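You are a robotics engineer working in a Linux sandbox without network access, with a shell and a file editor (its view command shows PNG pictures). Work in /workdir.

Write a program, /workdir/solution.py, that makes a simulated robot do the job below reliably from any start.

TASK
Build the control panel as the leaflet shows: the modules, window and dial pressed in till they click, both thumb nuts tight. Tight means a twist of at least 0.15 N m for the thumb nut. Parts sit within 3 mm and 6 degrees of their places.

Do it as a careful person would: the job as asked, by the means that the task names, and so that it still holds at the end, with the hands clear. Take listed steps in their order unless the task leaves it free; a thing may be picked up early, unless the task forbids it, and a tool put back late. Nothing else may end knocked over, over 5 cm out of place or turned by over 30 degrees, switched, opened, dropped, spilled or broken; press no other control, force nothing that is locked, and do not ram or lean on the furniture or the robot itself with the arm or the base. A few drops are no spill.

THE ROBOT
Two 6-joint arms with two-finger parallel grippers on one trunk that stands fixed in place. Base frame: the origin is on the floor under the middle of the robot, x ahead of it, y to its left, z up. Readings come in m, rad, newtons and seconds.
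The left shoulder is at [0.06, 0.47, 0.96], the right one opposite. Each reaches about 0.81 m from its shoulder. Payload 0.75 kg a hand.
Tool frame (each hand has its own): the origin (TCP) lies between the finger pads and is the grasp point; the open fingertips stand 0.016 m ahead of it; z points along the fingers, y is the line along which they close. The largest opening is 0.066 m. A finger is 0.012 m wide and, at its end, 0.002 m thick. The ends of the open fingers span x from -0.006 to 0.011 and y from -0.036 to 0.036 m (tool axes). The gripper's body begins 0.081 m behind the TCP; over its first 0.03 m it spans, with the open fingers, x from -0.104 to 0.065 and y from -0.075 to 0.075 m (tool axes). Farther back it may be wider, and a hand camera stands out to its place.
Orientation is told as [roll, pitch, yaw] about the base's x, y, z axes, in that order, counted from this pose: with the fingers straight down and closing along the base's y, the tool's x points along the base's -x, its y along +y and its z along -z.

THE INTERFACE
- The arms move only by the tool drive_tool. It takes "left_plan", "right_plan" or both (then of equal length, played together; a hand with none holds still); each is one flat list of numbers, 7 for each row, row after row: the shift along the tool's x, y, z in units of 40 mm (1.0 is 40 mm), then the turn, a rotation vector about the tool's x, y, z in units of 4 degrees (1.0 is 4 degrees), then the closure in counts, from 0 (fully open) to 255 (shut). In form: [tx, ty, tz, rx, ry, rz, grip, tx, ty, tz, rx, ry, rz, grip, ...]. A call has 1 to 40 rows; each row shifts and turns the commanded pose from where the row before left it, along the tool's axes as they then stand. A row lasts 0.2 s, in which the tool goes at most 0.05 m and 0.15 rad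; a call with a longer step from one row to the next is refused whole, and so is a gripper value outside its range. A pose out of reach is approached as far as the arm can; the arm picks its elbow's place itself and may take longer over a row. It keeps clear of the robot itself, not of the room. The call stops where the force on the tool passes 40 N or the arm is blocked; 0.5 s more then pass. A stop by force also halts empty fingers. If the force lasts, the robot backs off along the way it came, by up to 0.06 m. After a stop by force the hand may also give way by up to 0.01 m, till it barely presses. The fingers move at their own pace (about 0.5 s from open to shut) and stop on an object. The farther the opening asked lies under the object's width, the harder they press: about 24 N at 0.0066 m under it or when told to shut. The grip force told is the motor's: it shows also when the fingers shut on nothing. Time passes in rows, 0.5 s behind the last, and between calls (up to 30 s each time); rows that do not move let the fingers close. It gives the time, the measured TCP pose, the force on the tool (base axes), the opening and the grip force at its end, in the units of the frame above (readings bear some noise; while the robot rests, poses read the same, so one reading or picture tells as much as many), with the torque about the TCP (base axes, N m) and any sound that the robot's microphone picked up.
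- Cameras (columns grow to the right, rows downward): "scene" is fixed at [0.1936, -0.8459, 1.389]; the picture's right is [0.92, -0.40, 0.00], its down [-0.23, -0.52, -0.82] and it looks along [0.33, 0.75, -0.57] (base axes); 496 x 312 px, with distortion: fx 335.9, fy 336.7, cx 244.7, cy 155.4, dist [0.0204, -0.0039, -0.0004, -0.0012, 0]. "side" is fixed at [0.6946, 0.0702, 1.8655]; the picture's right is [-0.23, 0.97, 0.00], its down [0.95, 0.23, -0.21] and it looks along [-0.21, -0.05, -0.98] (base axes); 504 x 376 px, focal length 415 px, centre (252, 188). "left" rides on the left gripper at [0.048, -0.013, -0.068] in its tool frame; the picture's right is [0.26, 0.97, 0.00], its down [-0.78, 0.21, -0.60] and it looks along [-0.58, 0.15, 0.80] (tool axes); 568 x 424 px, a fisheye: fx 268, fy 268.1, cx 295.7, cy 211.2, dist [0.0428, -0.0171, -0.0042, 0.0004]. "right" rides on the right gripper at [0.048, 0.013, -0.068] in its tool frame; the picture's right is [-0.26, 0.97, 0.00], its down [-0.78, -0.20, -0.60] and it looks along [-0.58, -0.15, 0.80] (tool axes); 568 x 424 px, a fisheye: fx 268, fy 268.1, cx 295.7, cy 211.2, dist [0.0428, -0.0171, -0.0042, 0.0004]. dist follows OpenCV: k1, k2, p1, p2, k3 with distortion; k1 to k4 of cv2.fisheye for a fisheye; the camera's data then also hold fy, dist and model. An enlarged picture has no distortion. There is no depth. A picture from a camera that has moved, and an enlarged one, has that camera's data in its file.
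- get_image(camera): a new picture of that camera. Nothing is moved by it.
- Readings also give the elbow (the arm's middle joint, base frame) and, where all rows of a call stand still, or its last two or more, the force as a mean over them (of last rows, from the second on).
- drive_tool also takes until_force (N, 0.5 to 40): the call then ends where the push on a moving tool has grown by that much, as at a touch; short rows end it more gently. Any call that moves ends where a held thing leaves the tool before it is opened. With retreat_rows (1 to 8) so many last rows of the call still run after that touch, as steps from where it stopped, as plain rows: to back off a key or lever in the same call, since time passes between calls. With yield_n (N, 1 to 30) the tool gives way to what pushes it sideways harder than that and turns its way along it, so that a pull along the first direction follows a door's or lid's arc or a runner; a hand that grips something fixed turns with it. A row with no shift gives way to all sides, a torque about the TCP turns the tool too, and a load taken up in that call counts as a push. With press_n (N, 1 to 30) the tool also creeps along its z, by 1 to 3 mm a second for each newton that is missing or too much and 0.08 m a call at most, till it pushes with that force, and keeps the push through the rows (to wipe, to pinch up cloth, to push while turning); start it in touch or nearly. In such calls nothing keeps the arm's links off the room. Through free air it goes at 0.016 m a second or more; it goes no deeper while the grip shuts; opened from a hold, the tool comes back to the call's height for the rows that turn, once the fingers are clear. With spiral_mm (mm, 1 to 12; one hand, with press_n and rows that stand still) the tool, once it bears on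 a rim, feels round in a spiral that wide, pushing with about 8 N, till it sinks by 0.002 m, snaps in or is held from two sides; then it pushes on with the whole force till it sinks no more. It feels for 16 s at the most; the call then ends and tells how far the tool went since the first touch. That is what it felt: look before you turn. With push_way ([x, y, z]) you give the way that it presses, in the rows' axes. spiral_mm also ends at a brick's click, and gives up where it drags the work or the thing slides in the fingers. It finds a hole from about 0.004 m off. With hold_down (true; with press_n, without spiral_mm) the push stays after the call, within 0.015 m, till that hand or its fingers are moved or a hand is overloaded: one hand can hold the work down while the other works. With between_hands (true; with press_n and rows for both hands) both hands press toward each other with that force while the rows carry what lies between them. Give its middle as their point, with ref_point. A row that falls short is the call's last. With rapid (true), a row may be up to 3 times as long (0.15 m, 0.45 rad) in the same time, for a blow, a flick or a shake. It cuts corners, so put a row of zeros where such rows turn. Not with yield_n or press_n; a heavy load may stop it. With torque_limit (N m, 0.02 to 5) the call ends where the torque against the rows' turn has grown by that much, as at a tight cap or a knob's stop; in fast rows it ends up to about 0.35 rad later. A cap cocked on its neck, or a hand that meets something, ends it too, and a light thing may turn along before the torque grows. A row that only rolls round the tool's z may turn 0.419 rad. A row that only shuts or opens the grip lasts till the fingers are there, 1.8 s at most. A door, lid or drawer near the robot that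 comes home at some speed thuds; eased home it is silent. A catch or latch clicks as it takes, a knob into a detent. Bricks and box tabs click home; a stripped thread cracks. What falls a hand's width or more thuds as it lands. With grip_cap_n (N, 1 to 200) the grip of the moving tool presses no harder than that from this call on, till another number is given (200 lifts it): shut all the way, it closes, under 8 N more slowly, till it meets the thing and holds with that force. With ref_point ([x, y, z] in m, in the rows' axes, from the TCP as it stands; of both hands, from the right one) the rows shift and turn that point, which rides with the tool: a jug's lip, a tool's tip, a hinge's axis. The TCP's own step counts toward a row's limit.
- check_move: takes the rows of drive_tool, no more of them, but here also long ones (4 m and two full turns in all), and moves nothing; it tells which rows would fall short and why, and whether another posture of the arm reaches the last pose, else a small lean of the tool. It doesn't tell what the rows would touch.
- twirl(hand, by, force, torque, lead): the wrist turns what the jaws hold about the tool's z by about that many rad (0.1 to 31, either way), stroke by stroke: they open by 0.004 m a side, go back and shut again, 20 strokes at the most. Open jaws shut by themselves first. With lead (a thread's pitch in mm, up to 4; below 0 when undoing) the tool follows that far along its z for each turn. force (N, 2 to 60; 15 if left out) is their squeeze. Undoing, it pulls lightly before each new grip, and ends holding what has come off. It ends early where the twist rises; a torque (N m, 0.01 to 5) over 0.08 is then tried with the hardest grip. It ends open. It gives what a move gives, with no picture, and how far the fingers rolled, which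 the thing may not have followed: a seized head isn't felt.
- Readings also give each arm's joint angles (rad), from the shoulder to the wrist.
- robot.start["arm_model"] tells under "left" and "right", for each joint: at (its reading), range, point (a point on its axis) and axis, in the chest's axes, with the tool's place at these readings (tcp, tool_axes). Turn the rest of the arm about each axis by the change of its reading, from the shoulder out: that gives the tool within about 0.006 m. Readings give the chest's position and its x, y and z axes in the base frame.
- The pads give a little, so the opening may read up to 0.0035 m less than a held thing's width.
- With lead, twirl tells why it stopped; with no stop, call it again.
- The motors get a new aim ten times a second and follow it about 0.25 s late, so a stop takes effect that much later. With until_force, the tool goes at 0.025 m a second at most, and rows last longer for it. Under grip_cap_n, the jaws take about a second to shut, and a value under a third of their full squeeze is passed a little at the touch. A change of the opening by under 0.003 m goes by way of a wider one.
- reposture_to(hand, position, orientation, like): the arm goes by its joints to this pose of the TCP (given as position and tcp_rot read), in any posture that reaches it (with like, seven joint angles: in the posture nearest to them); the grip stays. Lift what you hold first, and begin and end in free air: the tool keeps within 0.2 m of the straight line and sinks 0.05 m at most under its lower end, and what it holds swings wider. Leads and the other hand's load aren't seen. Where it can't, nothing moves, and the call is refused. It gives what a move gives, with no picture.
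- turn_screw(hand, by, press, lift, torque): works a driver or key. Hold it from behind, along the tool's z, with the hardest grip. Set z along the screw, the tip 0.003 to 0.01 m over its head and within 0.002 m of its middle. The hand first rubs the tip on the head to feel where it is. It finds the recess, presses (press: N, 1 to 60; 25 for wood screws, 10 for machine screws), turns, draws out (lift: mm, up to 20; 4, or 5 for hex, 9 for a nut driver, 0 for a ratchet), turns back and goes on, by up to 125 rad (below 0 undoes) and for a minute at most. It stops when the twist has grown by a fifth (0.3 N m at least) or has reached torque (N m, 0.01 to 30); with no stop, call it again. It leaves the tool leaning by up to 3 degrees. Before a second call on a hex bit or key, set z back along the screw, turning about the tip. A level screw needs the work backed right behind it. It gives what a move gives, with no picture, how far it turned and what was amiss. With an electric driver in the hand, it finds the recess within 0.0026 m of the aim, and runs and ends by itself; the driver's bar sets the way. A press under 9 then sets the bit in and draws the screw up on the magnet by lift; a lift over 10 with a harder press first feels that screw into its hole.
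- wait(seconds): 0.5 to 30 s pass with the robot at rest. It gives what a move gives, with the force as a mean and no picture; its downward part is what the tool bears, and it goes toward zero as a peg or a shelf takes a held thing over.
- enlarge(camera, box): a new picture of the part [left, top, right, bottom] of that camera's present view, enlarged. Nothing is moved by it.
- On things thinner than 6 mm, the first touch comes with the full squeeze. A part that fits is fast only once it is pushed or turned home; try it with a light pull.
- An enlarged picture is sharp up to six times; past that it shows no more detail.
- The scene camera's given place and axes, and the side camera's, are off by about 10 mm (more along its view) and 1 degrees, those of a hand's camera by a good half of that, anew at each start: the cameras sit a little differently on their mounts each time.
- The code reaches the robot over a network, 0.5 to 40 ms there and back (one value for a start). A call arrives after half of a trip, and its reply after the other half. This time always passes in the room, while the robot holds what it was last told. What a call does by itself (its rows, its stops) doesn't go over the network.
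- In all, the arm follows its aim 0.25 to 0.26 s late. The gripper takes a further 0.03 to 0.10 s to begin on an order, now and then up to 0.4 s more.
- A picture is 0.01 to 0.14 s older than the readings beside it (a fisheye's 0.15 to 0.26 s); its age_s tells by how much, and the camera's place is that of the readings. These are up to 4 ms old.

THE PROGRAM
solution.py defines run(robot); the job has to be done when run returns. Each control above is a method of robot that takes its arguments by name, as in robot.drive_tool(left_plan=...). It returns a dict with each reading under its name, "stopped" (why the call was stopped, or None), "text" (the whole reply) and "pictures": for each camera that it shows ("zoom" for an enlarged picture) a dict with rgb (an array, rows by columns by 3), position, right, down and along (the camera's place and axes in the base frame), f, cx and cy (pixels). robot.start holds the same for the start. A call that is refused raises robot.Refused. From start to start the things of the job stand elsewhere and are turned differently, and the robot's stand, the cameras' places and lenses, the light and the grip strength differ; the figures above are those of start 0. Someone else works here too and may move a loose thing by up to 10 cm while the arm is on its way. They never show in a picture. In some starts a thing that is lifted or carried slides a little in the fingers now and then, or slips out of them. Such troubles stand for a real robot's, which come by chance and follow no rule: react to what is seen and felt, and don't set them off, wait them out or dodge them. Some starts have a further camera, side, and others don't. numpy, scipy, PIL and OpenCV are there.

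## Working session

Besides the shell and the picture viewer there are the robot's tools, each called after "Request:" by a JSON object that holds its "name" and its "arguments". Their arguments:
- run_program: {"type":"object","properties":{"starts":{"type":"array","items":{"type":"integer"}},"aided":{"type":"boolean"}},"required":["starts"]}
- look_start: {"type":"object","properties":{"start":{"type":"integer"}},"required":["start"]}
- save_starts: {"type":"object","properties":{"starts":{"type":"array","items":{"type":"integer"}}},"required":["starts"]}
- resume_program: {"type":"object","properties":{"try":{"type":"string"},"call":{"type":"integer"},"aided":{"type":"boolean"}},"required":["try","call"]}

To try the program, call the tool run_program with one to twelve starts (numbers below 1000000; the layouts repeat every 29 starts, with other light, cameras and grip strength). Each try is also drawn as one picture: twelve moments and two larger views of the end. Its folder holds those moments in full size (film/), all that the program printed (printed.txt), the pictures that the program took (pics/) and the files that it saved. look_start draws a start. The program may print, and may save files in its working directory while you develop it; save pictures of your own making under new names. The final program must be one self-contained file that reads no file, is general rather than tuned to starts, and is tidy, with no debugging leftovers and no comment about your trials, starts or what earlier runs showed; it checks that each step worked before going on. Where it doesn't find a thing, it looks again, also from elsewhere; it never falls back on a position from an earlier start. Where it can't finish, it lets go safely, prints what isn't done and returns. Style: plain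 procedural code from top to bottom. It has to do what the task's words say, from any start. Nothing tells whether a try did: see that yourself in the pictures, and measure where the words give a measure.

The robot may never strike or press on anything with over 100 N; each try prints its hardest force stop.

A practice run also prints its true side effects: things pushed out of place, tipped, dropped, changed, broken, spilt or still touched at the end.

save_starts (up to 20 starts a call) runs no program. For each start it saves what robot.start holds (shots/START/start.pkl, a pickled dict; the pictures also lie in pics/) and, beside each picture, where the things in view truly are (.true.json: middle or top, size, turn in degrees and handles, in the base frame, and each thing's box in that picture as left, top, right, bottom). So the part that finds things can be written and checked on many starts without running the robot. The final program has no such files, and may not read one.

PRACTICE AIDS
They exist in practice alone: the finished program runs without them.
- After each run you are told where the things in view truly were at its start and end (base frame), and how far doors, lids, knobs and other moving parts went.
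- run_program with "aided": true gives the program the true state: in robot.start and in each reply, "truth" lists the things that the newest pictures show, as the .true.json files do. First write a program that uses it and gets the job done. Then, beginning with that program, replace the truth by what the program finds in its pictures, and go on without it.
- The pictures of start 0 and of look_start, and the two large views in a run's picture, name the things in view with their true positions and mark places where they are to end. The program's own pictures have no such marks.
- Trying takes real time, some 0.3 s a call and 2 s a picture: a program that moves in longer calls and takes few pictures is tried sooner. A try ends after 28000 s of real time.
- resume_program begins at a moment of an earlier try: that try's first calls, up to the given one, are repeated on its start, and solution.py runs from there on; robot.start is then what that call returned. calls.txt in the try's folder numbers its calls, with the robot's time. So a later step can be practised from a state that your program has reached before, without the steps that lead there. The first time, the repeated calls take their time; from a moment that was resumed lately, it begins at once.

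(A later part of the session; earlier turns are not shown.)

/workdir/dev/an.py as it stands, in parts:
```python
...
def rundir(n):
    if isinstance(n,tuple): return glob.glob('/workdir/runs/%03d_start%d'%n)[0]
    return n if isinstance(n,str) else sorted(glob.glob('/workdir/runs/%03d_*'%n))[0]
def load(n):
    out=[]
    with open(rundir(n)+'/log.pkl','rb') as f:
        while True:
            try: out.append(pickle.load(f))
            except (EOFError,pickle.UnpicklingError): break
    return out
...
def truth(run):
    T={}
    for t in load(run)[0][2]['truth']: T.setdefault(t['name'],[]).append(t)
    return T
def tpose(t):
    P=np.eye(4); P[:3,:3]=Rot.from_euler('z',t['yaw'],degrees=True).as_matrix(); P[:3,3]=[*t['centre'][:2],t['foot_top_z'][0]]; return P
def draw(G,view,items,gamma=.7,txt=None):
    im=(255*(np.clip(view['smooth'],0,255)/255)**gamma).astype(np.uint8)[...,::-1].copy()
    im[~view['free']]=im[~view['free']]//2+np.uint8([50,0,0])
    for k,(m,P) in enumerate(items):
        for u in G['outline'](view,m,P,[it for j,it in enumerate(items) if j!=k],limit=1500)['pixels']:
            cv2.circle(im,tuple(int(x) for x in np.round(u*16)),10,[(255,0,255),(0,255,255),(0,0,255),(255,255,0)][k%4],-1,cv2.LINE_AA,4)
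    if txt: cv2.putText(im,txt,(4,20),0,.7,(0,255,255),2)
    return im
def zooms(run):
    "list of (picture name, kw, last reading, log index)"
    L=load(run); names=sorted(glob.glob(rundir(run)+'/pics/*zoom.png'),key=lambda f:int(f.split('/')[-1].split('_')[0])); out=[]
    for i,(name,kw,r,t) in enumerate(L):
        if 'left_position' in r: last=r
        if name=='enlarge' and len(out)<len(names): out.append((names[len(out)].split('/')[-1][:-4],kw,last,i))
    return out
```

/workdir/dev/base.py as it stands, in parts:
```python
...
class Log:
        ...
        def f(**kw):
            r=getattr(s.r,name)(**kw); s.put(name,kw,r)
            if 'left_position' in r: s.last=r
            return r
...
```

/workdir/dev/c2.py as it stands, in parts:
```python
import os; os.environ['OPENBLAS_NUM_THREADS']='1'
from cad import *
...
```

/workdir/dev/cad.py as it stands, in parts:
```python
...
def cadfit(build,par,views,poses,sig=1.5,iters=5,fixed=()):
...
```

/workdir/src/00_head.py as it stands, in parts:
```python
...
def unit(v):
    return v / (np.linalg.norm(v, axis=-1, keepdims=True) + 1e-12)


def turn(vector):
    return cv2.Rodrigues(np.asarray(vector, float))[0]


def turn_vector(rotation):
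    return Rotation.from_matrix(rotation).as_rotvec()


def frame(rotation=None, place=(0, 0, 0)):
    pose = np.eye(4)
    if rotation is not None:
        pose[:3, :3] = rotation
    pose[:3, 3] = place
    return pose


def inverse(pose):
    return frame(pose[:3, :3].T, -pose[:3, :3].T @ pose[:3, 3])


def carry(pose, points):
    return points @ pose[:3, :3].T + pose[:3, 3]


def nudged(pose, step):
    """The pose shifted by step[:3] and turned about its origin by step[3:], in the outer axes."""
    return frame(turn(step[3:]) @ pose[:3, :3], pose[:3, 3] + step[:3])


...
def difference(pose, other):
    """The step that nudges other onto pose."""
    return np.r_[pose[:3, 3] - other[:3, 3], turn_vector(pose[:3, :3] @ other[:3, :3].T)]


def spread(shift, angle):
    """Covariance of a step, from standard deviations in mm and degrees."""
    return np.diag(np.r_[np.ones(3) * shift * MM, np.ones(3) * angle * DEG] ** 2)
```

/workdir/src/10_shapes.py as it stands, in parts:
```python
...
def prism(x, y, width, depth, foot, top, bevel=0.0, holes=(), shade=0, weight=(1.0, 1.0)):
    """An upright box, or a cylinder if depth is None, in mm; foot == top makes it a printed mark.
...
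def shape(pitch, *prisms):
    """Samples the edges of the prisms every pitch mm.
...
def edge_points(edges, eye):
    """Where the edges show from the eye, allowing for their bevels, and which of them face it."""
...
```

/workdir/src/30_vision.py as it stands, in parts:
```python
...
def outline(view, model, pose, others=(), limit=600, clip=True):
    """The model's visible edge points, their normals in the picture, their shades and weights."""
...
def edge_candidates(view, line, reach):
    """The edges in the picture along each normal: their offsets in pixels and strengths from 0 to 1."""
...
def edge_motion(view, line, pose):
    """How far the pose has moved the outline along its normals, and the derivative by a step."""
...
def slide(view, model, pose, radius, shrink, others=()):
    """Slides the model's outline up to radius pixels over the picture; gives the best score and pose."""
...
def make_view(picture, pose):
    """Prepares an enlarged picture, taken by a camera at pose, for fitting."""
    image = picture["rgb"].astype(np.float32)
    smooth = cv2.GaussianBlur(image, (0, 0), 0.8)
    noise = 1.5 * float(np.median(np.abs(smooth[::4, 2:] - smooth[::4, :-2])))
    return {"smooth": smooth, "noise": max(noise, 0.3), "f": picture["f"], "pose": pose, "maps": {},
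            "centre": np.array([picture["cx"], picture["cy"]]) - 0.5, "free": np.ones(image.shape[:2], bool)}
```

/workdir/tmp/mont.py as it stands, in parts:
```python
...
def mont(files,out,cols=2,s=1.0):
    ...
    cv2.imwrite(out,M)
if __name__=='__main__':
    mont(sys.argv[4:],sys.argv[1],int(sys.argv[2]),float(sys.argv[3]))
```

```bash
cd /workdir/dev; cat > c3.py <<'E'
import os; os.environ['OPENBLAS_NUM_THREADS']='1'
from cad import *
from base import pose as rpose
from scipy.optimize import least_squares
np.set_printoptions(formatter={'float':lambda x:'%5.2f'%x})
D=pickle.load(open('cal.pkl','rb')); JI=[0,1,3,4,5,6]
def chain(m,q):
    T=np.eye(4);A=[];P=[];Ts=[]
    for i,x in zip(JI,q):
        a=unit(np.array(m['axis'][i]));p=np.array(m['point'][i])+[0,0,.96]
        A.append(T[:3,:3]@a);P.append(carry(T,p)); R=turn(a*(x-m['at'][i])); T=T@frame(R,p-R@p)
    return T,np.array(A),np.array(P)
U=np.repeat([MM,DEG],3)
def prep(run,h):
    m=load(run)[0][2]['arm_model'][h]; ds=[d for d in D[run] if d['h']==h]
    for d in ds:
        d['q']=np.array(d['r'][h+'_joint angles'])[JI]; d['F'],A,P=chain(m,d['q']); t,R=rpose(d['r'],h)
        J=np.vstack([np.cross(A,t-P).T,A.T]); d['J']=J; d['tau']=-J.T@np.r_[d['r'][h+'_ft_force'],d['r'][h+'_torque']]
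        pts=[((P[1]+P[2])/2,.8,1),((P[2]+P[4])/2,.75,2),(P[4]*.45+t*.55,1.,5)]
        d['g']=np.array([sum(mm*A[j]@np.cross(c-P[j],-9.81*Z) for c,mm,l in pts if l>=j) for j in range(6)])
        d['A']=A;d['P']=P;d['t']=t
    return m,ds
def model(x,m,d,mode):
    dq=x[12:18]*DEG
    if 'g' in mode: dq=dq+x[18:24]*DEG*d['g']
    if 's' in mode: dq=dq+x[24:30]*DEG*np.tanh(d['g']/.03)
    if 't' in mode: dq=dq+x[30:36]*DEG*d['tau']
    T=chain(m,d['q']+dq)[0]@inverse(d['F'])@d['read']@nudged(np.eye(4),x[6:12]*U)
    c=frame(None,[.42,0,.76]); W=c@nudged(np.eye(4),x[:6]*U)@inverse(c)
    return W@T
def res(x,m,ds,mode):
    o=frame(None,[0,0,.15])
    return np.array([difference(d['true']@o,model(x,m,d,mode)@o)/U for d in ds])
if __name__=='__main__':
  for run in D:
    for h in ('right','left'):
        m,ds=prep(run,h); ds=ds[:28]
        for mode in ('','g','gs','gst'):
            sig=np.r_[.5,.5,.5,.01,.01,.3,5,5,5,1,1,1,[3]*6,[1]*18]
            s=least_squares(lambda x:np.r_[(res(x,m,ds,mode)/[.5,.5,.5,.15,.15,.15]).ravel(),x/sig],np.zeros(36),max_nfev=6)
            x=s.x; print(run,h,mode.ljust(3),res(x,m,ds,mode).std(0))
            if mode=='gs': print('    M',x[6:12],'off',x[12:18],'\n    g',x[18:24],'s',x[24:30])
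E
time python3 c3.py
```

```text
(8, 0) right     [ 0.41  0.35  0.53  0.08  0.14  0.06]
(8, 0) right g   [ 0.36  0.38  0.45  0.08  0.13  0.07]
(8, 0) right gs  [ 0.37  0.35  0.44  0.08  0.13  0.07]
    M [-5.16  1.66  0.34 -0.27 -0.00 -0.60] off [ 0.50  0.09 -0.96 -0.28 -1.78 -4.37] 
    g [-0.00  0.00  0.31 -0.09 -0.16 -0.00] s [-0.00  0.01 -0.11 -0.03 -0.06 -0.15]
(8, 0) right gst [ 0.37  0.33  0.43  0.08  0.13  0.07]
(8, 0) left     [ 0.48  0.49  0.35  0.11  0.13  0.10]
(8, 0) left g   [ 0.43  0.47  0.32  0.13  0.14  0.10]
(8, 0) left gs  [ 0.43  0.47  0.32  0.13  0.14  0.10]
    M [-3.61  5.89 -4.67 -0.05 -0.10  0.10] off [ 0.06 -0.92  0.27  1.89 -2.74  0.31] 
    g [-0.00  0.03  0.14  0.42 -0.32 -0.01] s [ 0.00 -0.10  0.03 -0.01 -0.02 -0.21]
(8, 0) left gst [ 0.40  0.44  0.32  0.13  0.13  0.10]
(8, 7) right     [ 0.32  0.34  0.26  0.07  0.10  0.09]
(8, 7) right g   [ 0.27  0.30  0.25  0.08  0.09  0.08]
(8, 7) right gs  [ 0.27  0.30  0.26  0.08  0.09  0.08]
    M [-10.61 -2.87  3.28 -0.36  0.27  0.16] off [ 2.10 -0.06 -0.21 -4.01 -2.49 -3.13] 
    g [ 0.00  0.02  0.07  0.55 -0.20  0.00] s [ 0.00 -0.01 -0.02 -0.05 -0.02  0.09]
(8, 7) right gst [ 0.26  0.28  0.24  0.08  0.09  0.09]
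(8, 7) left     [ 0.51  0.43  0.61  0.14  0.22  0.09]
(8, 7) left g   [ 0.53  0.44  0.48  0.16  0.25  0.08]
(8, 7) left gs  [ 0.52  0.44  0.48  0.16  0.25  0.08]
    M [ 1.90  8.73 -0.59 -0.39 -0.87  0.02] off [ 0.82  1.20 -0.45 -3.58  1.91 -4.32] 
    g [-0.00 -0.04 -0.15 -0.34  0.19 -0.01] s [-0.00  0.13 -0.05  0.03 -0.01 -0.34]
(8, 7) left gst [ 0.53  0.44  0.47  0.16  0.24  0.09]
(8, 10) right     [ 0.31  0.41  0.32  0.08  0.11  0.06]
(8, 10) right g   [ 0.31  0.39  0.33  0.08  0.11  0.05]
(8, 10) right gs  [ 0.32  0.39  0.33  0.08  0.10  0.04]
    M [ 1.23  0.07 -1.84 -0.38  1.30  0.43] off [ 2.39 -0.36  0.27 -4.60 -2.71 -2.80] 
    g [-0.00  0.03 -0.03  0.44 -0.06  0.00] s [ 0.00 -0.04  0.03 -0.01  0.00  0.06]
(8, 10) right gst [ 0.32  0.36  0.33  0.08  0.11  0.05]
(8, 10) left     [ 0.27  0.18  0.36  0.09  0.15  0.06]
(8, 10) left g   [ 0.25  0.19  0.36  0.09  0.15  0.06]
(8, 10) left gs  [ 0.25  0.19  0.36  0.09  0.15  0.06]
    M [-2.58  3.39  8.61  0.02 -0.07  0.12] off [-1.01  0.23 -0.03  1.96  1.44 -1.79] 
    g [-0.00 -0.01 -0.06 -0.09  0.07 -0.00] s [-0.00  0.03 -0.00  0.01  0.01 -0.12]
(8, 10) left gst [ 0.25  0.19  0.34  0.09  0.15  0.05]
real	0m31.359s
user	0m31.269s
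sys	0m0.042s
```

```bash
cd /workdir/dev
cat > c4.py <<'E'
from c3 import *
np.set_printoptions(formatter={'float':lambda x:'%5.1f'%x})
def ik(m,q,p,R):
    q=np.array(q,float)
    for i in range(6):
        p0,R0,J=fk(m,q)
        e=np.r_[p-p0,Rot.from_matrix(R@R0.T).as_rotvec()]
        q[JI]+=np.linalg.solve(J,e)
    return q
def table(run,h,ks):
  L=load(run); m=L[0][2]['arm_model'][h]; p,R=rpose(L[0][2],h); out=[];k=0
  for (name,kw,r,t) in L[1:]:
    if h+'_plan' not in kw: continue
    for row in np.reshape(kw.get(h+'_plan',[]),(-1,7)):
        p=p+R@row[:3]*.04; R=R@Rot.from_rotvec(np.radians(row[3:6]*4)).as_matrix()
    pm,Rm=rpose(r,h); q=ik(m,r[h+'_joint angles'],pm,Rm); qc=ik(m,q,p,R)
    J=fk(m,q)[2]; tau=-J.T@np.r_[r[h+'_ft_force'],r[h+'_torque']]
    if k in ks: print(k,(p-pm)*1e3,(qc-q)[JI]*1e3,tau*10)
    k+=1
if __name__=='__main__': table((8,7),'right',list(range(0,10))+list(range(24,44)))
E
python3 c4.py
```

```text
0 [ -3.0  -2.3   3.5] [  2.5 -18.5  13.7  -6.7  -1.6  -1.5] [ -1.6  -0.6  31.6  -1.2  22.1  -1.1]
1 [ -3.4  -1.2  -2.6] [  4.5   1.0   7.3  -1.6   2.3  -6.5] [  3.5  11.0  17.4  -1.1   5.4  -0.8]
2 [  0.1   0.2   1.5] [  1.2   0.2  -5.4  -1.8   7.8   4.5] [  9.7  -6.3 -30.0   0.4 -16.7   0.8]
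3 [  4.6  -0.7  -1.4] [ -1.2  10.5 -16.0 -10.1  -1.4  -2.8] [-10.1  -5.7 -31.4   3.6 -20.2  -1.0]
4 [  0.7  -1.2   1.3] [ -1.2  -4.1  -0.1  -5.7   2.3   3.8] [  7.0   2.5  31.3   0.2  20.7   1.1]
5 [  2.1   1.3   0.7] [  1.1   9.5 -19.7  -6.2  14.1  -4.6] [ -3.6  -6.9 -35.6  -0.6 -23.3  -1.6]
6 [ -1.4   1.6  -0.9] [  3.1   0.5   3.3   0.5  -9.1   5.4] [ 12.1  -6.9 -32.9  -0.1 -19.8   0.8]
7 [  2.4  -0.7  -1.5] [ -4.6   5.0  -3.7  -0.3  -1.5  -9.6] [ -4.2 -10.2 -36.7  -3.4 -24.1  -1.3]
8 [ -1.3   1.2   0.4] [  5.6   0.3  -0.2  -6.6   1.1   8.2] [  7.7  -8.0 -34.7  -3.7 -23.7   1.4]
9 [  2.0  -0.4   0.4] [ -2.5   0.5  -2.1  -2.7  -1.8   2.5] [  3.7 -17.7 -42.5  -0.2 -31.4   1.8]
24 [  1.9  -3.1  -1.1] [ -4.3   1.9   0.7  -7.3   0.5  -9.3] [ -6.0 -15.2 -42.0  -1.8 -28.5  -1.4]
25 [ -1.2   0.3   6.6] [ -0.3 -19.4  10.0   6.6  -3.4 -10.7] [ 10.9  -2.8  31.8   1.3  24.2  -0.9]
26 [ -0.8   0.9  -2.1] [  3.7   2.6   2.7  -3.9  -5.4  -2.5] [  2.8  -2.3 -21.2  -1.4 -18.7  -1.3]
27 [ -1.1   0.7   8.8] [  2.6 -25.9  17.4  -1.4 -12.5   6.8] [ -0.9   0.2  37.1   1.1  27.2   1.1]
28 [  0.8   0.7   0.4] [ -1.6   0.8  -2.7   4.0  -1.4  -7.8] [  0.6  -2.0 -18.9  -0.5 -14.5  -1.0]
29 [ -1.2   2.5  -1.4] [  5.1   4.6  -3.4  -1.0  -2.2   9.8] [  5.2  -7.4 -36.9   1.0 -24.4   0.7]
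30 [ -3.3   0.2   4.8] [  3.4 -22.5  25.0   4.4 -17.5   4.9] [ -2.8   4.0  34.7   1.1  23.6   1.2]
31 [ -1.0   2.1  -1.8] [  4.4   0.9   6.2  -1.9 -15.3   8.6] [  2.7  -8.0 -35.3   1.7 -24.4   1.6]
32 [  3.0   0.2  -0.8] [ -3.5   5.0  -5.7  -1.5  -4.7  -9.4] [ -2.6  -4.6 -34.3  -1.7 -25.1  -0.9]
33 [ -0.5   0.3  -2.0] [  2.6   0.9   6.1  -5.3  -9.8  10.7] [  2.4   7.6 -10.1   0.7 -11.3   0.7]
34 [ -0.1  -1.5   6.6] [ -1.0 -21.4  16.9  -2.2  -8.7   0.5] [ -0.6   0.5  21.1  -0.4  16.3  -0.8]
35 [  1.6  -1.3   8.4] [ -3.0 -23.0  14.2  -2.7 -10.4  -2.2] [ -7.9   2.6  36.7  -3.4  25.4  -1.4]
36 [  2.2   1.2   4.7] [ -2.0  -7.0  -2.2   2.0  -4.8  -8.5] [ -1.8 -11.2 -14.8  -0.9  -6.4  -0.8]
37 [  3.4   1.1   8.8] [ -3.5 -15.1  -1.3   1.2  -5.2  -9.4] [ -0.5 -25.9 -26.7   0.3  -9.8  -0.7]
38 [ -0.1   0.8   8.5] [  1.9 -19.4   6.5  -2.0  -3.1  -8.2] [  3.0  -9.8  16.5  -0.4  16.6  -1.3]
39 [ -2.6   1.3   7.5] [  6.6 -23.2  16.7  -4.2 -10.7   9.3] [  0.3  -2.9  32.9   0.6  24.5   0.9]
40 [  1.9   4.7  11.8] [  4.3 -13.3 -15.8  -3.1   7.3   5.2] [  0.4 -30.4 -18.5   0.0  -2.0   0.5]
41 [  1.9  -1.2   6.7] [ -4.8 -14.8   4.3   2.4  -1.6  -7.4] [ -3.5  -5.2   7.9  -1.7   8.3  -1.2]
42 [ -1.9   0.6   7.8] [  4.9 -22.3  13.9  -4.8  -6.8  -3.6] [ -0.3   6.5  36.2  -1.1  23.4  -0.6]
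43 [  0.3  -0.6   8.6] [ -1.1 -21.7  10.6  -0.3  -5.5  -8.0] [ -6.3  -3.8  29.4  -2.2  21.2  -0.6]
```

```bash
cd /workdir/dev
cat > c5.py <<'E'
from c3 import *
C={}
for run in D:
    for h in ('right','left'):
        m,ds=prep(run,h); ds=ds[:28]
        sig=np.r_[.3,.3,.3,.01,.01,.3,5,5,5,1,1,1,[3]*6]
        C[run[1],h]=m,least_squares(lambda x:np.r_[(res(x,m,ds,'')/[.5,.5,.5,.15,.15,.15]).ravel(),x/sig],np.zeros(18),max_nfev=6).x
pickle.dump(C,open('calx.pkl','wb'))
E
python3 c5.py; cat > cv.py <<'E'
from c3 import *
C=pickle.load(open('calx.pkl','rb'))
def cview(run,n):
    z=[z for z in zooms(run) if z[0]=='%03d_zoom'%n][0]; h=z[1]['camera']; m,x=C[run[1],h]; p=pic(run,n)
    q=np.array(z[2][h+'_joint angles'])[JI]
    v=make_view(p,model(x,m,dict(q=q,F=chain(m,q)[0],read=p['T']),'')); v['h']=h; v['r']=z[2]; v['read']=p['T']; return v
E
cat > c6.py <<'E'
from cv import *
def housing(H,w,fl,rx,rw,rh,bd,bh,pd,ph,sd):
    L=[prism(0,0,306,102,0,H,0.3,[(0,0,306-2*w,102-2*w)],1),prism(0,0,306-2*w-.1,102-2*w-.1,0,fl,weight=(.5,0))]
    L+=[prism(x,0,rw,96,fl,rh,weight=(.5,.5)) for x in (-rx,0,rx)]
    for x in (-138,138): L+=[prism(x,0,bd,None,fl,bh),prism(x,0,pd,None,bh,ph,.8),prism(x,0,sd,None,ph,45,.8)]
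    return shape(1.5,*L)
par=dict(H=19,w=3,fl=3,rx=75,rw=3,rh=7,bd=16,bh=9,pd=10,ph=29,sd=5)
T=truth(7); P=tpose(T['panel housing'][0])
views=[cview((7,0),n) for n in (26,28,33,37,42,44,46,97)]; poses=[fit(v,housing(**par),P,P,spread(1,.3),reach=16)['pose'] for v in views]
for k in range(2): par=cadfit(housing,par,views,poses,iters=5,sig=2)
ims=[draw(G,v,[(housing(**par),P)],.5) for v,P in zip(views,poses)]
def fascia(hd,dd,bd,wx,wy,ww,wd,t):
    holes=[(x,0,hd,None) for x in (-138,138)]+[(-85,0,dd,None),(wx,wy,ww,wd)]+[(x,y,bd,None) for x,y in BUTTON_SPOTS]
    return shape(2,prism(0,0,306,102,13-t,13,0,holes,1,(1,0.2)),prism(0,0,306,102,0,13-t,0,[(0,0,300,96)],0,(0,.5)))
fp=dict(hd=6.5,dd=38,bd=15.5,wx=32,wy=20,ww=71,wd=23,t=3)
views=[cview((7,0),n) for n in (17,19,21,24,51)];P=tpose(T['fascia'][0]); poses=[fit(v,fascia(**fp),P,P,spread(2,.5),reach=20)['pose'] for v in views]
fp=cadfit(fascia,fp,views,poses)
mont([ims[i] for i in (0,1,6,7)]+[draw(G,v,[(fascia(**fp),P)]) for v,P in zip(views,poses)][:2],'../tmp/a.png',3,1)
print([z[0] for z in zooms((8,0))][:10])
mont([rundir((8,0))+'/pics/'+z[0]+'.png' for z in zooms((8,0))[:9]],'../tmp/b.png',5,.6)
E
python3 c6.py
```

```text
H=19.31(0.05), w=2.40(0.04), fl=3.47(0.08), rx=79.00(0.08), rw=-0.02(0.09), rh=8.41(0.12), bd=16.00(0.19), bh=8.38(0.14), pd=11.37(0.14), ph=30.15(0.12), sd=4.32(0.12)
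[ 0.42  0.25  0.70  0.72  0.19  0.53  0.57  0.62]
H=19.75(0.05), w=2.38(0.04), fl=3.82(0.07), rx=80.91(0.06), rw=0.02(0.08), rh=7.98(0.11), bd=16.44(0.20), bh=7.94(0.13), pd=11.52(0.11), ph=30.70(0.14), sd=4.72(0.15)
[ 0.60  0.33  0.73  0.72  0.19  0.55  0.61  0.69]
hd=6.65(0.22), dd=41.34(0.14), bd=15.28(0.08), wx=32.09(0.16), wy=19.88(0.08), ww=71.48(0.25), wd=23.50(0.12), t=1.56(0.30)
[ 0.97  0.95  0.22  0.93  0.88]
['004_zoom', '006_zoom', '008_zoom', '011_zoom', '013_zoom', '015_zoom', '018_zoom', '020_zoom', '022_zoom', '026_zoom']
```

View /workdir/tmp/a.png

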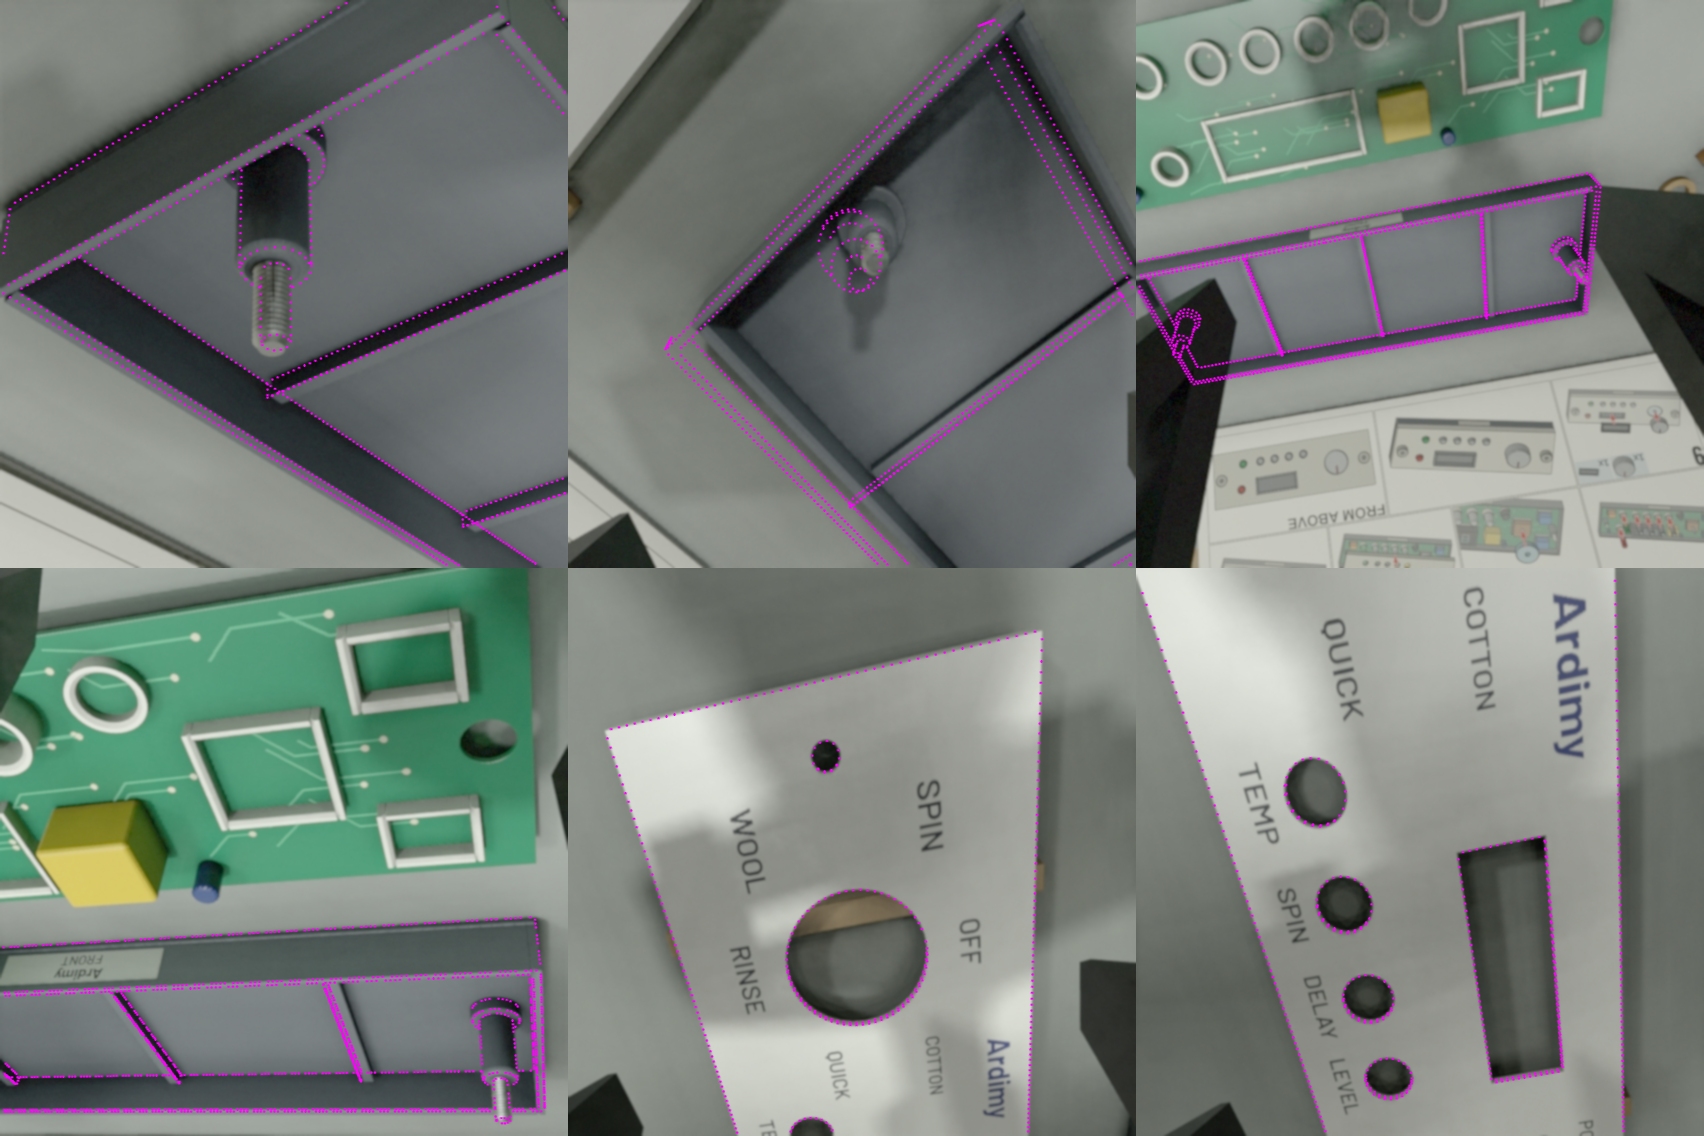

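View /workdir/tmp/b.png

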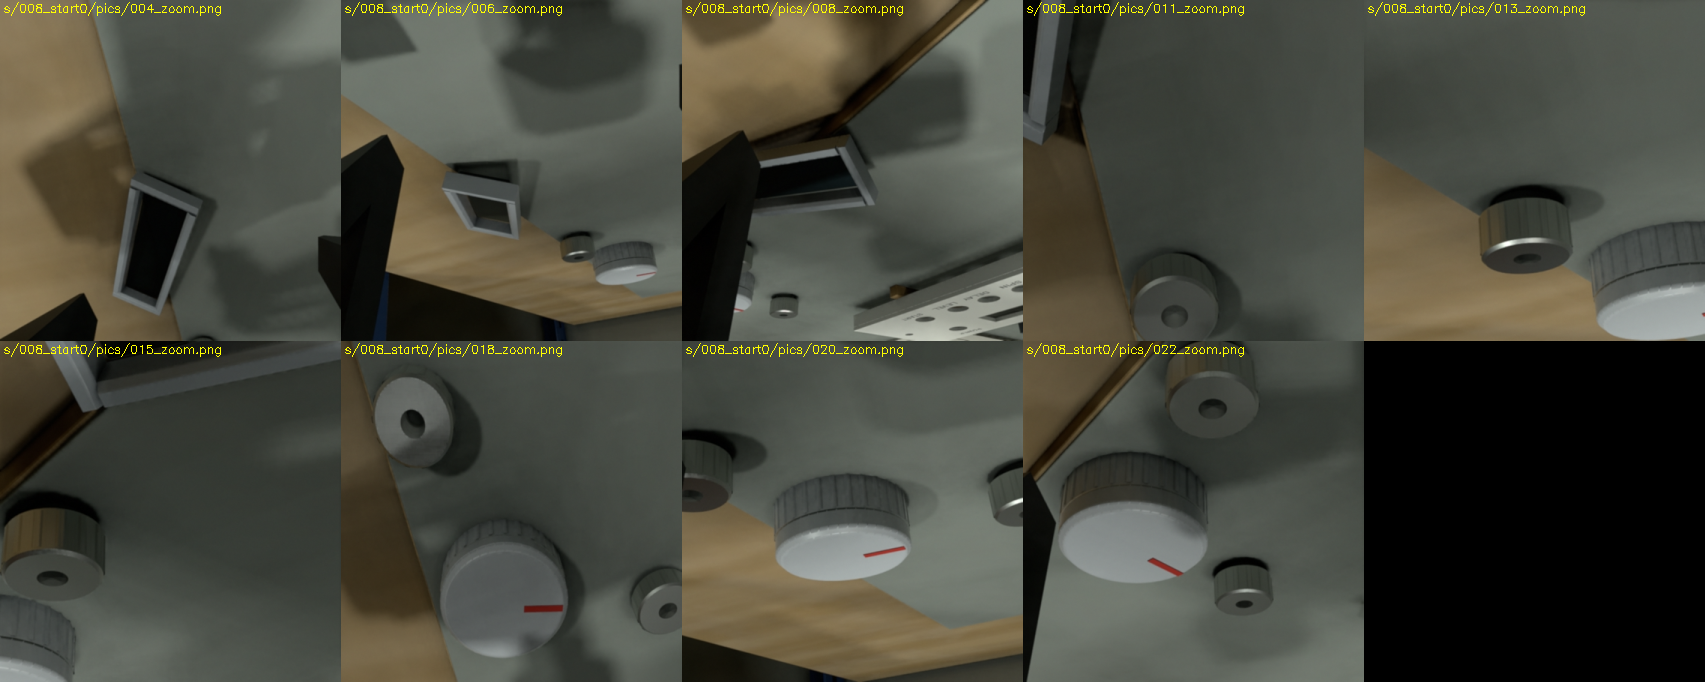

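```bash
cd /workdir/dev; cat >> cv.py <<'E'
def joint(build,par,views,P,sig=1.5,iters=12,dev=(.5,.1),psig=(5,1),w0=8):
    keys=list(par); p0=dict(par); par=dict(par); n=len(keys); devs=[np.zeros(6) for v in views]; P0=P; K=np.linalg.inv(spread(*dev)); KP=np.linalg.inv(spread(*psig))
    for wd in np.geomspace(w0,1.2,iters):
        m=build(**par); ms=[build(**{**par,k:par[k]+1e-4}) for k in keys]
        H=np.zeros((n+6,n+6)); H[:n,:n]=np.eye(n)/sig**2; H[n:,n:]=KP; b=np.r_[np.array([p0[k]-par[k] for k in keys])/sig**2,KP@difference(P0,P)]; back=[];sh=[]
        for i,v in enumerate(views):
            Q=nudged(P,devs[i]); line=outline(v,m,Q,limit=3000); off,st=edge_candidates(v,line,int(2*wd+3))
            votes=st*np.exp(-.5*(off/wd)**2); tot=votes.sum(1); miss=(votes*off).sum(1)/(tot+1e-9); w=line['weight']*tot/(tot+.15)*.5/wd**2; sh.append(np.average(tot>.1,weights=line['weight']))
            _,J=edge_motion(v,line,Q); eye=(inverse(Q)@v['pose'])[:3,3]
            A=np.array([((edge_points(q['edges'][line['index']],eye)[0]-line['points'])@Q[:3,:3].T*J[:,:3]).sum(1)/1e-4 for q in ms]).T
            A[np.abs(A)>100]=0; A=np.c_[A,J]
            S=np.linalg.inv(J.T@(J*w[:,None])+K); B=A.T@(J*w[:,None]); c=J.T@(w*miss)-K@devs[i]
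            H+=A.T@(A*w[:,None])-B@S@B.T; b+=A.T@(w*miss)-B@S@c; back.append((S,B,c))
        d=np.linalg.solve(H,b); P=nudged(P,d[n:])
        for i,(S,B,c) in enumerate(back): devs[i]=devs[i]+S@(c-B.T@d)
        for k,x in zip(keys,d): par[k]+=x
    sd=np.sqrt(np.diag(np.linalg.inv(H)))
    print(', '.join('%s=%.2f(%.2f)'%(k,par[k],s) for k,s in zip(keys,sd))); print('  ',np.round(sh,2),P[:3,3]*1e3,turn_vector(P[:3,:3])/DEG)
    return par,[draw(G,v,[(build(**par),nudged(P,d))],.6) for v,d in zip(views,devs)],P
def tri(views,px):
    A=0;b=0
    for v,u in zip(views,px):
        d=v['pose'][:3,:3]@unit(np.r_[np.array(u)-v['centre'],v['f']]); M=np.eye(3)-np.outer(d,d); A=A+M;b=b+M@v['pose'][:3,3]
    return np.linalg.solve(A,b)
E
cat > c7.py <<'E'
from cv import *
def housing(H,w,fl,rx,rw,rh,bd,bh,pd,ph,sd):
    L=[prism(0,0,306,102,0,H,0.3,[(0,0,306-2*w,102-2*w)],0),prism(0,0,306-2*w-.1,102-2*w-.1,0,fl,weight=(.5,0))]
    L+=[prism(x,0,rw,92,fl,rh,weight=(.5,.5)) for x in (-rx,0,rx)]
    for x in (-138,138): L+=[prism(x,0,bd,None,fl,bh),prism(x,0,pd,None,bh,ph,1.2),prism(x,0,sd,None,ph,45,1)]
    return shape(1.5,*L)
par=dict(H=20,w=3,fl=3,rx=80,rw=3,rh=7.5,bd=18,bh=8,pd=12,ph=31,sd=6)
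T=truth(7); P=tpose(T['panel housing'][0])
views=[cview((8,0),n) for n in range(24,110) if any(z[0]=='%03d_zoom'%n for z in zooms((8,0)))]
for v in views: v['free']=ndimage.minimum_filter(v['smooth'].max(2),3)>10
views=[v for v in views if len(outline(v,housing(**par),P,limit=3000)['index'])>400]+[cview((7,0),n) for n in (26,97)]
par,ims,_=joint(housing,par,views,P,w0=3,sig=.7,dev=(1,.2)); out=ims[-2:]
V={n:cview((8,0),n) for n in (4,6,8,11,13,15,18,20,22)}
c=tri([V[13],V[15],V[18]],np.array([(163,257),(52,237),(72,82)])/.6); print('nut top',c*1e3)
def nut(d,h,z0,cd,hd): return shape(.7,prism(0,0,d,None,z0,h,1.2),prism(0,0,hd,None,h,h),prism(0,0,cd,None,0,z0,weight=(0,.5)))
par,ims,_=joint(nut,dict(d=22,h=c[2]*1e3-749,z0=3,cd=16,hd=7),[V[n] for n in (11,13,15,18,22)],frame(None,[c[0],c[1],.749]),psig=([3,3,.1],.1)); out+=ims[1:3]
c=tri([V[18],V[20],V[22]],np.array([(164,264),(161,213),(110,203)])/.6); print('dial top',c*1e3)
def dial(d,h,kd,kh,my,ml,mw): return shape(1,prism(0,0,d,None,kh,h,2),prism(0,0,kd,None,0,kh,weight=(.3,1)),prism(0,my,mw,ml,h,h))
par,ims,_=joint(dial,dict(d=44,h=c[2]*1e3-749,kd=45,kh=12,my=14,ml=13,mw=2.5),[V[n] for n in (6,18,20,22)],frame(turn(Z*-15*DEG),[c[0],c[1],.749]),psig=([3,3,.1],[.1,.1,20])); out+=ims[2:4]
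c=tri([V[4],V[6]],np.array([(157,244),(147,211)])/.6); print('win top',c*1e3)
def win(w,d,iw,id_,h,z0): return shape(1,prism(0,0,w,d,z0,h,.5,[(0,0,iw,id_)]),prism(0,0,70.6,22.6,0,z0,weight=(0,.3)))
wp=dict(w=80,d=32,iw=72,id_=24,h=c[2]*1e3-749,z0=4)
best=max((slide(V[4],win(**wp),frame(turn(Z*a*DEG),[c[0],c[1],.749]),10,2) for a in range(-45,0,2)),key=lambda x:x[0])
par,ims,_=joint(win,wp,[V[n] for n in (4,6,8,15)],frame(best[1][:3,:3],[c[0],c[1],.749]),psig=([3,3,.1],[.1,.1,20]),w0=5); out+=ims[:3]
mont(out,'../tmp/a.png',5,.75)
E
python3 c7.py
```

```text
H=19.03(0.03), w=0.25(0.02), fl=2.88(0.04), rx=82.34(0.04), rw=-0.53(0.05), rh=5.85(0.07), bd=14.96(0.10), bh=7.27(0.08), pd=11.29(0.07), ph=29.78(0.07), sd=2.59(0.08)
   [ 0.99  0.88  0.95  0.74  0.63  0.81  0.95  0.93  0.60  0.73  0.82  0.96  0.93  0.92  0.88  0.82  0.90  0.95  0.90  0.94  0.92  0.86  0.93  0.99  0.95  0.86  0.90  0.91  0.90  0.90  0.90  0.92  0.90
  0.91  0.91  0.65  0.49] [564.75 -35.63 746.92] [-0.25  0.79 -89.77]
nut top [618.10 -472.46 763.05]
d=22.41(0.06), h=13.98(0.27), z0=2.79(0.28), cd=16.02(0.98), hd=6.63(0.06)
   [ 0.94  0.83  0.89  0.76  0.90] [617.84 -472.63 748.99] [-0.01 -0.19 -0.00]
dial top [676.08 -456.84 766.42]
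d=47.07(0.11), h=18.73(0.08), kd=45.98(0.17), kh=11.98(0.07), my=14.09(0.21), ml=12.84(0.40), mw=1.48(0.19)
   [ 0.92  0.71  0.84  0.88] [675.82 -456.36 748.95] [-0.05 -0.48 -17.07]
win top [522.69 -482.88 759.55]
w=78.42(0.35), d=32.35(0.12), iw=69.06(0.29), id_=23.11(0.10), h=8.79(0.25), z0=5.64(0.26)
   [ 0.66  0.48  0.23  0.16] [524.20 -484.24 749.00] [ 0.08  0.06 -27.27]
```

View /workdir/tmp/a.png

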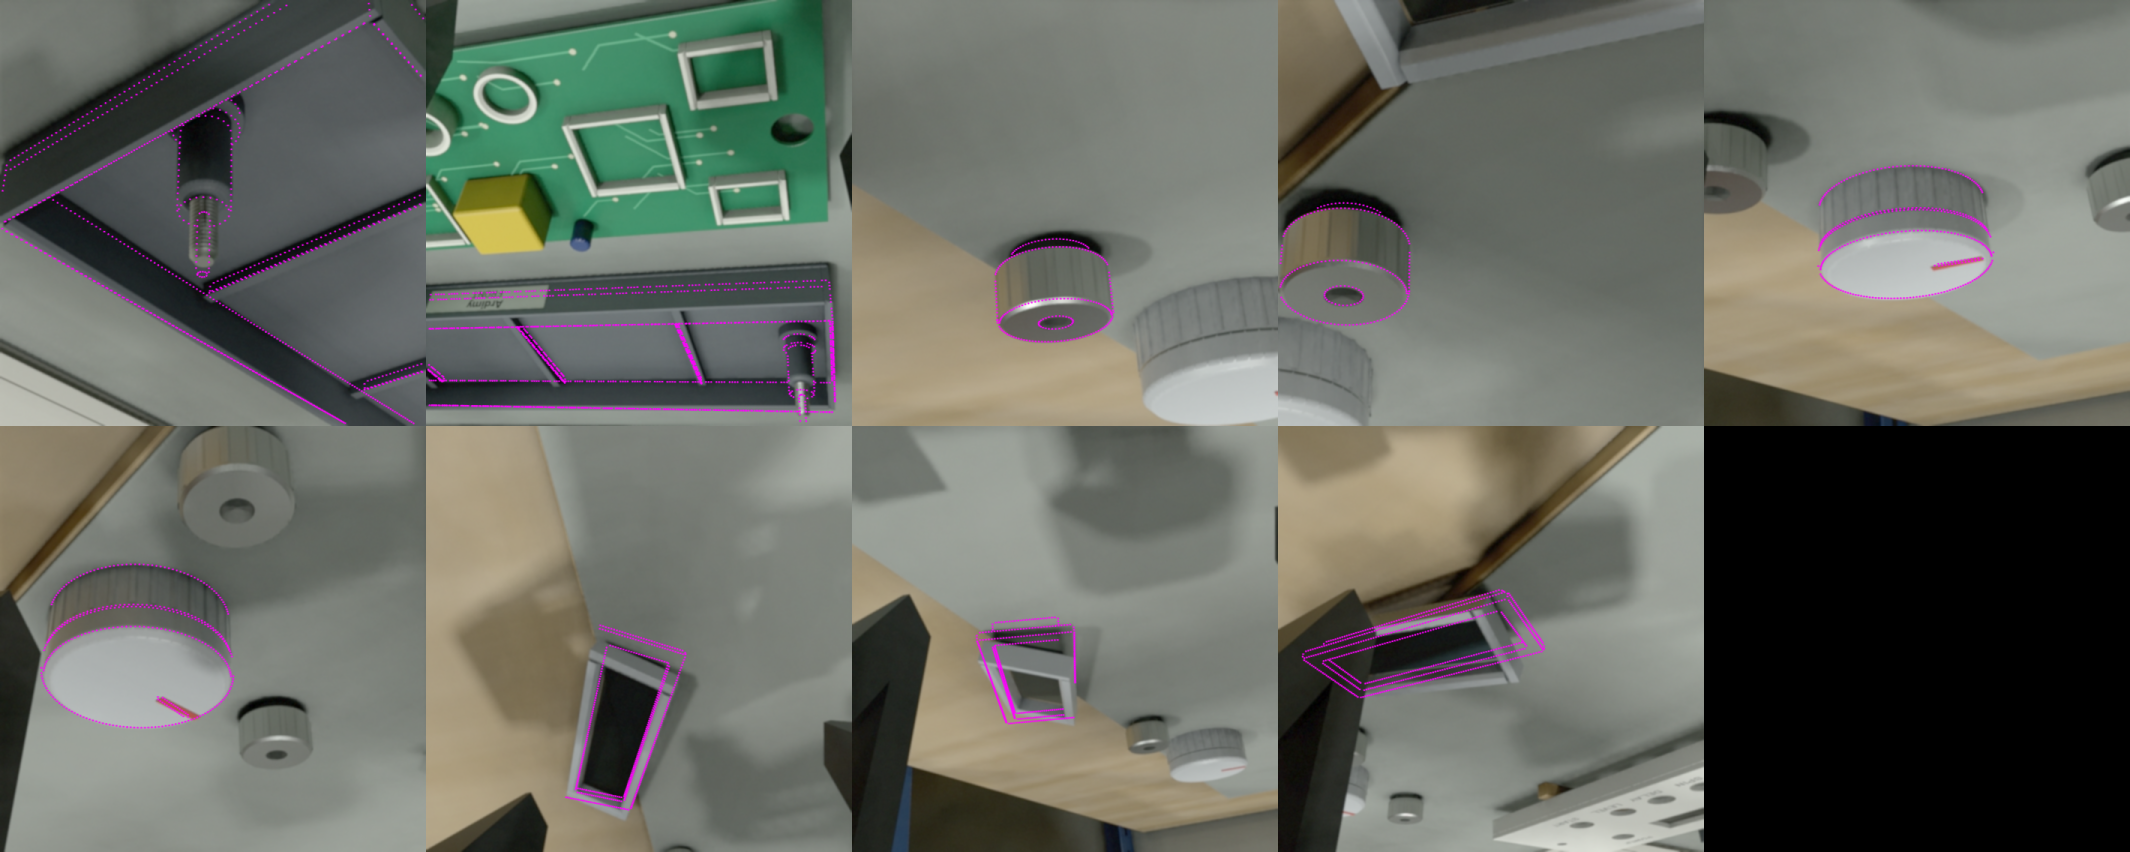

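```bash
cd /workdir/dev; python3 - <<'E'
s=open('c7.py').read()
s=s.replace("par=dict(H=20,w=3,fl=3,rx=80,rw=3,rh=7.5,bd=18,bh=8,pd=12,ph=31,sd=6)","par=dict(H=20,w=3,fl=3,rx=80,rw=3.5,rh=8,bd=18,bh=8,pd=12,ph=30,sd=6)").replace("+[cview((7,0),n) for n in (26,97)]","").replace("w0=3,sig=.7,dev=(1,.2)); out=ims[-2:]","w0=1.3,sig=.7,dev=(.7,.15),psig=(.4,.15)); out=[]\nviews=[cview((7,0),n) for n in (26,28,97)]; m=housing(**par); poses=[]\nfor v in views:\n    Q=slide(v,m,P,40,2)[1]; Q=fit(v,m,Q,Q,spread(5,1.5),reach=6)['pose']; poses.append(Q)\npar=cadfit(housing,par,views,poses,iters=2); out=[draw(G,v,[(housing(**par),P)],.5) for v,P in zip(views,poses)]")
i=s.index("c=tri([V[13]"); j=s.index("c=tri([V[4]")
s=s[:i]+"""
cs=[tri([V[4],V[6]],np.array(p)/.6) for p in ([(129,184),(101,187)],[(196,211),(176,195)],[(160,315),(178,238)],[(113,294),(124,225)])]
print(np.array(cs)*1e3,[np.linalg.norm(cs[i]-cs[i-1])*1e3 for i in range(4)])
x=unit(cs[2]+cs[3]-cs[0]-cs[1]); z=unit(np.cross(x,cs[1]+cs[2]-cs[0]-cs[3])); P=frame(np.c_[x,np.cross(z,x),z],np.mean(cs,0)-z*.012)
def win(w,d,iw,id_,z0,gz): return shape(1,prism(0,0,w,d,z0,12,.6,[(0,0,iw,id_)]),prism(0,0,70.6,22.6,gz,z0,weight=(0,.3)))
wp=dict(w=78,d=31,iw=70,id_=23,z0=4,gz=0)
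for v in V.values(): v['free']=ndimage.minimum_filter(v['smooth'].max(2),3)>0
par,ims,_=joint(win,wp,[V[n] for n in (4,6,8,15)],P,psig=(1,2),w0=2.5); out+=ims
mont(out,'../tmp/a.png',4,.8)
"""
open('c7.py','w').write(s)
E
python3 c7.py | cut -c1-220
```

```text
H=18.84(0.03), w=0.50(0.02), fl=3.32(0.05), rx=81.16(0.04), rw=3.10(0.05), rh=7.87(0.08), bd=17.12(0.11), bh=8.13(0.08), pd=10.90(0.09), ph=29.50(0.08), sd=3.75(0.09)
   [ 0.98  0.88  0.91  0.75  0.63  0.84  0.93  0.91  0.62  0.71  0.85  0.97  0.92  0.91  0.86  0.81  0.83  0.93  0.89  0.91  0.92  0.81  0.93  0.99  0.92  0.85  0.90  0.91  0.91  0.91  0.90  0.92  0.91
  0.91  0.91] [564.46 -35.90 747.41] [-0.33  0.64 -89.86]
H=19.43(0.06), w=0.15(0.03), fl=2.98(0.08), rx=81.42(0.07), rw=3.09(0.11), rh=7.55(0.12), bd=16.98(0.13), bh=7.75(0.12), pd=11.31(0.09), ph=30.06(0.12), sd=3.78(0.11)
[ 0.58  0.64  0.79]
[[492.16 -488.17 757.13]
 [507.39 -460.02 763.93]
 [575.84 -493.34 755.62]
 [561.68 -521.74 743.82]] [np.float64(78.34064865689177), np.float64(32.72762286106134), np.float64(76.57637724956138), np.float64(33.85673160517026)]
w=77.49(0.32), d=33.24(0.11), iw=66.74(0.41), id_=22.48(0.10), z0=4.67(0.08), gz=-0.25(0.43)
   [ 0.95  0.90  0.44  0.57] [534.70 -487.56 743.27] [17.94  5.00 -26.77]
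```

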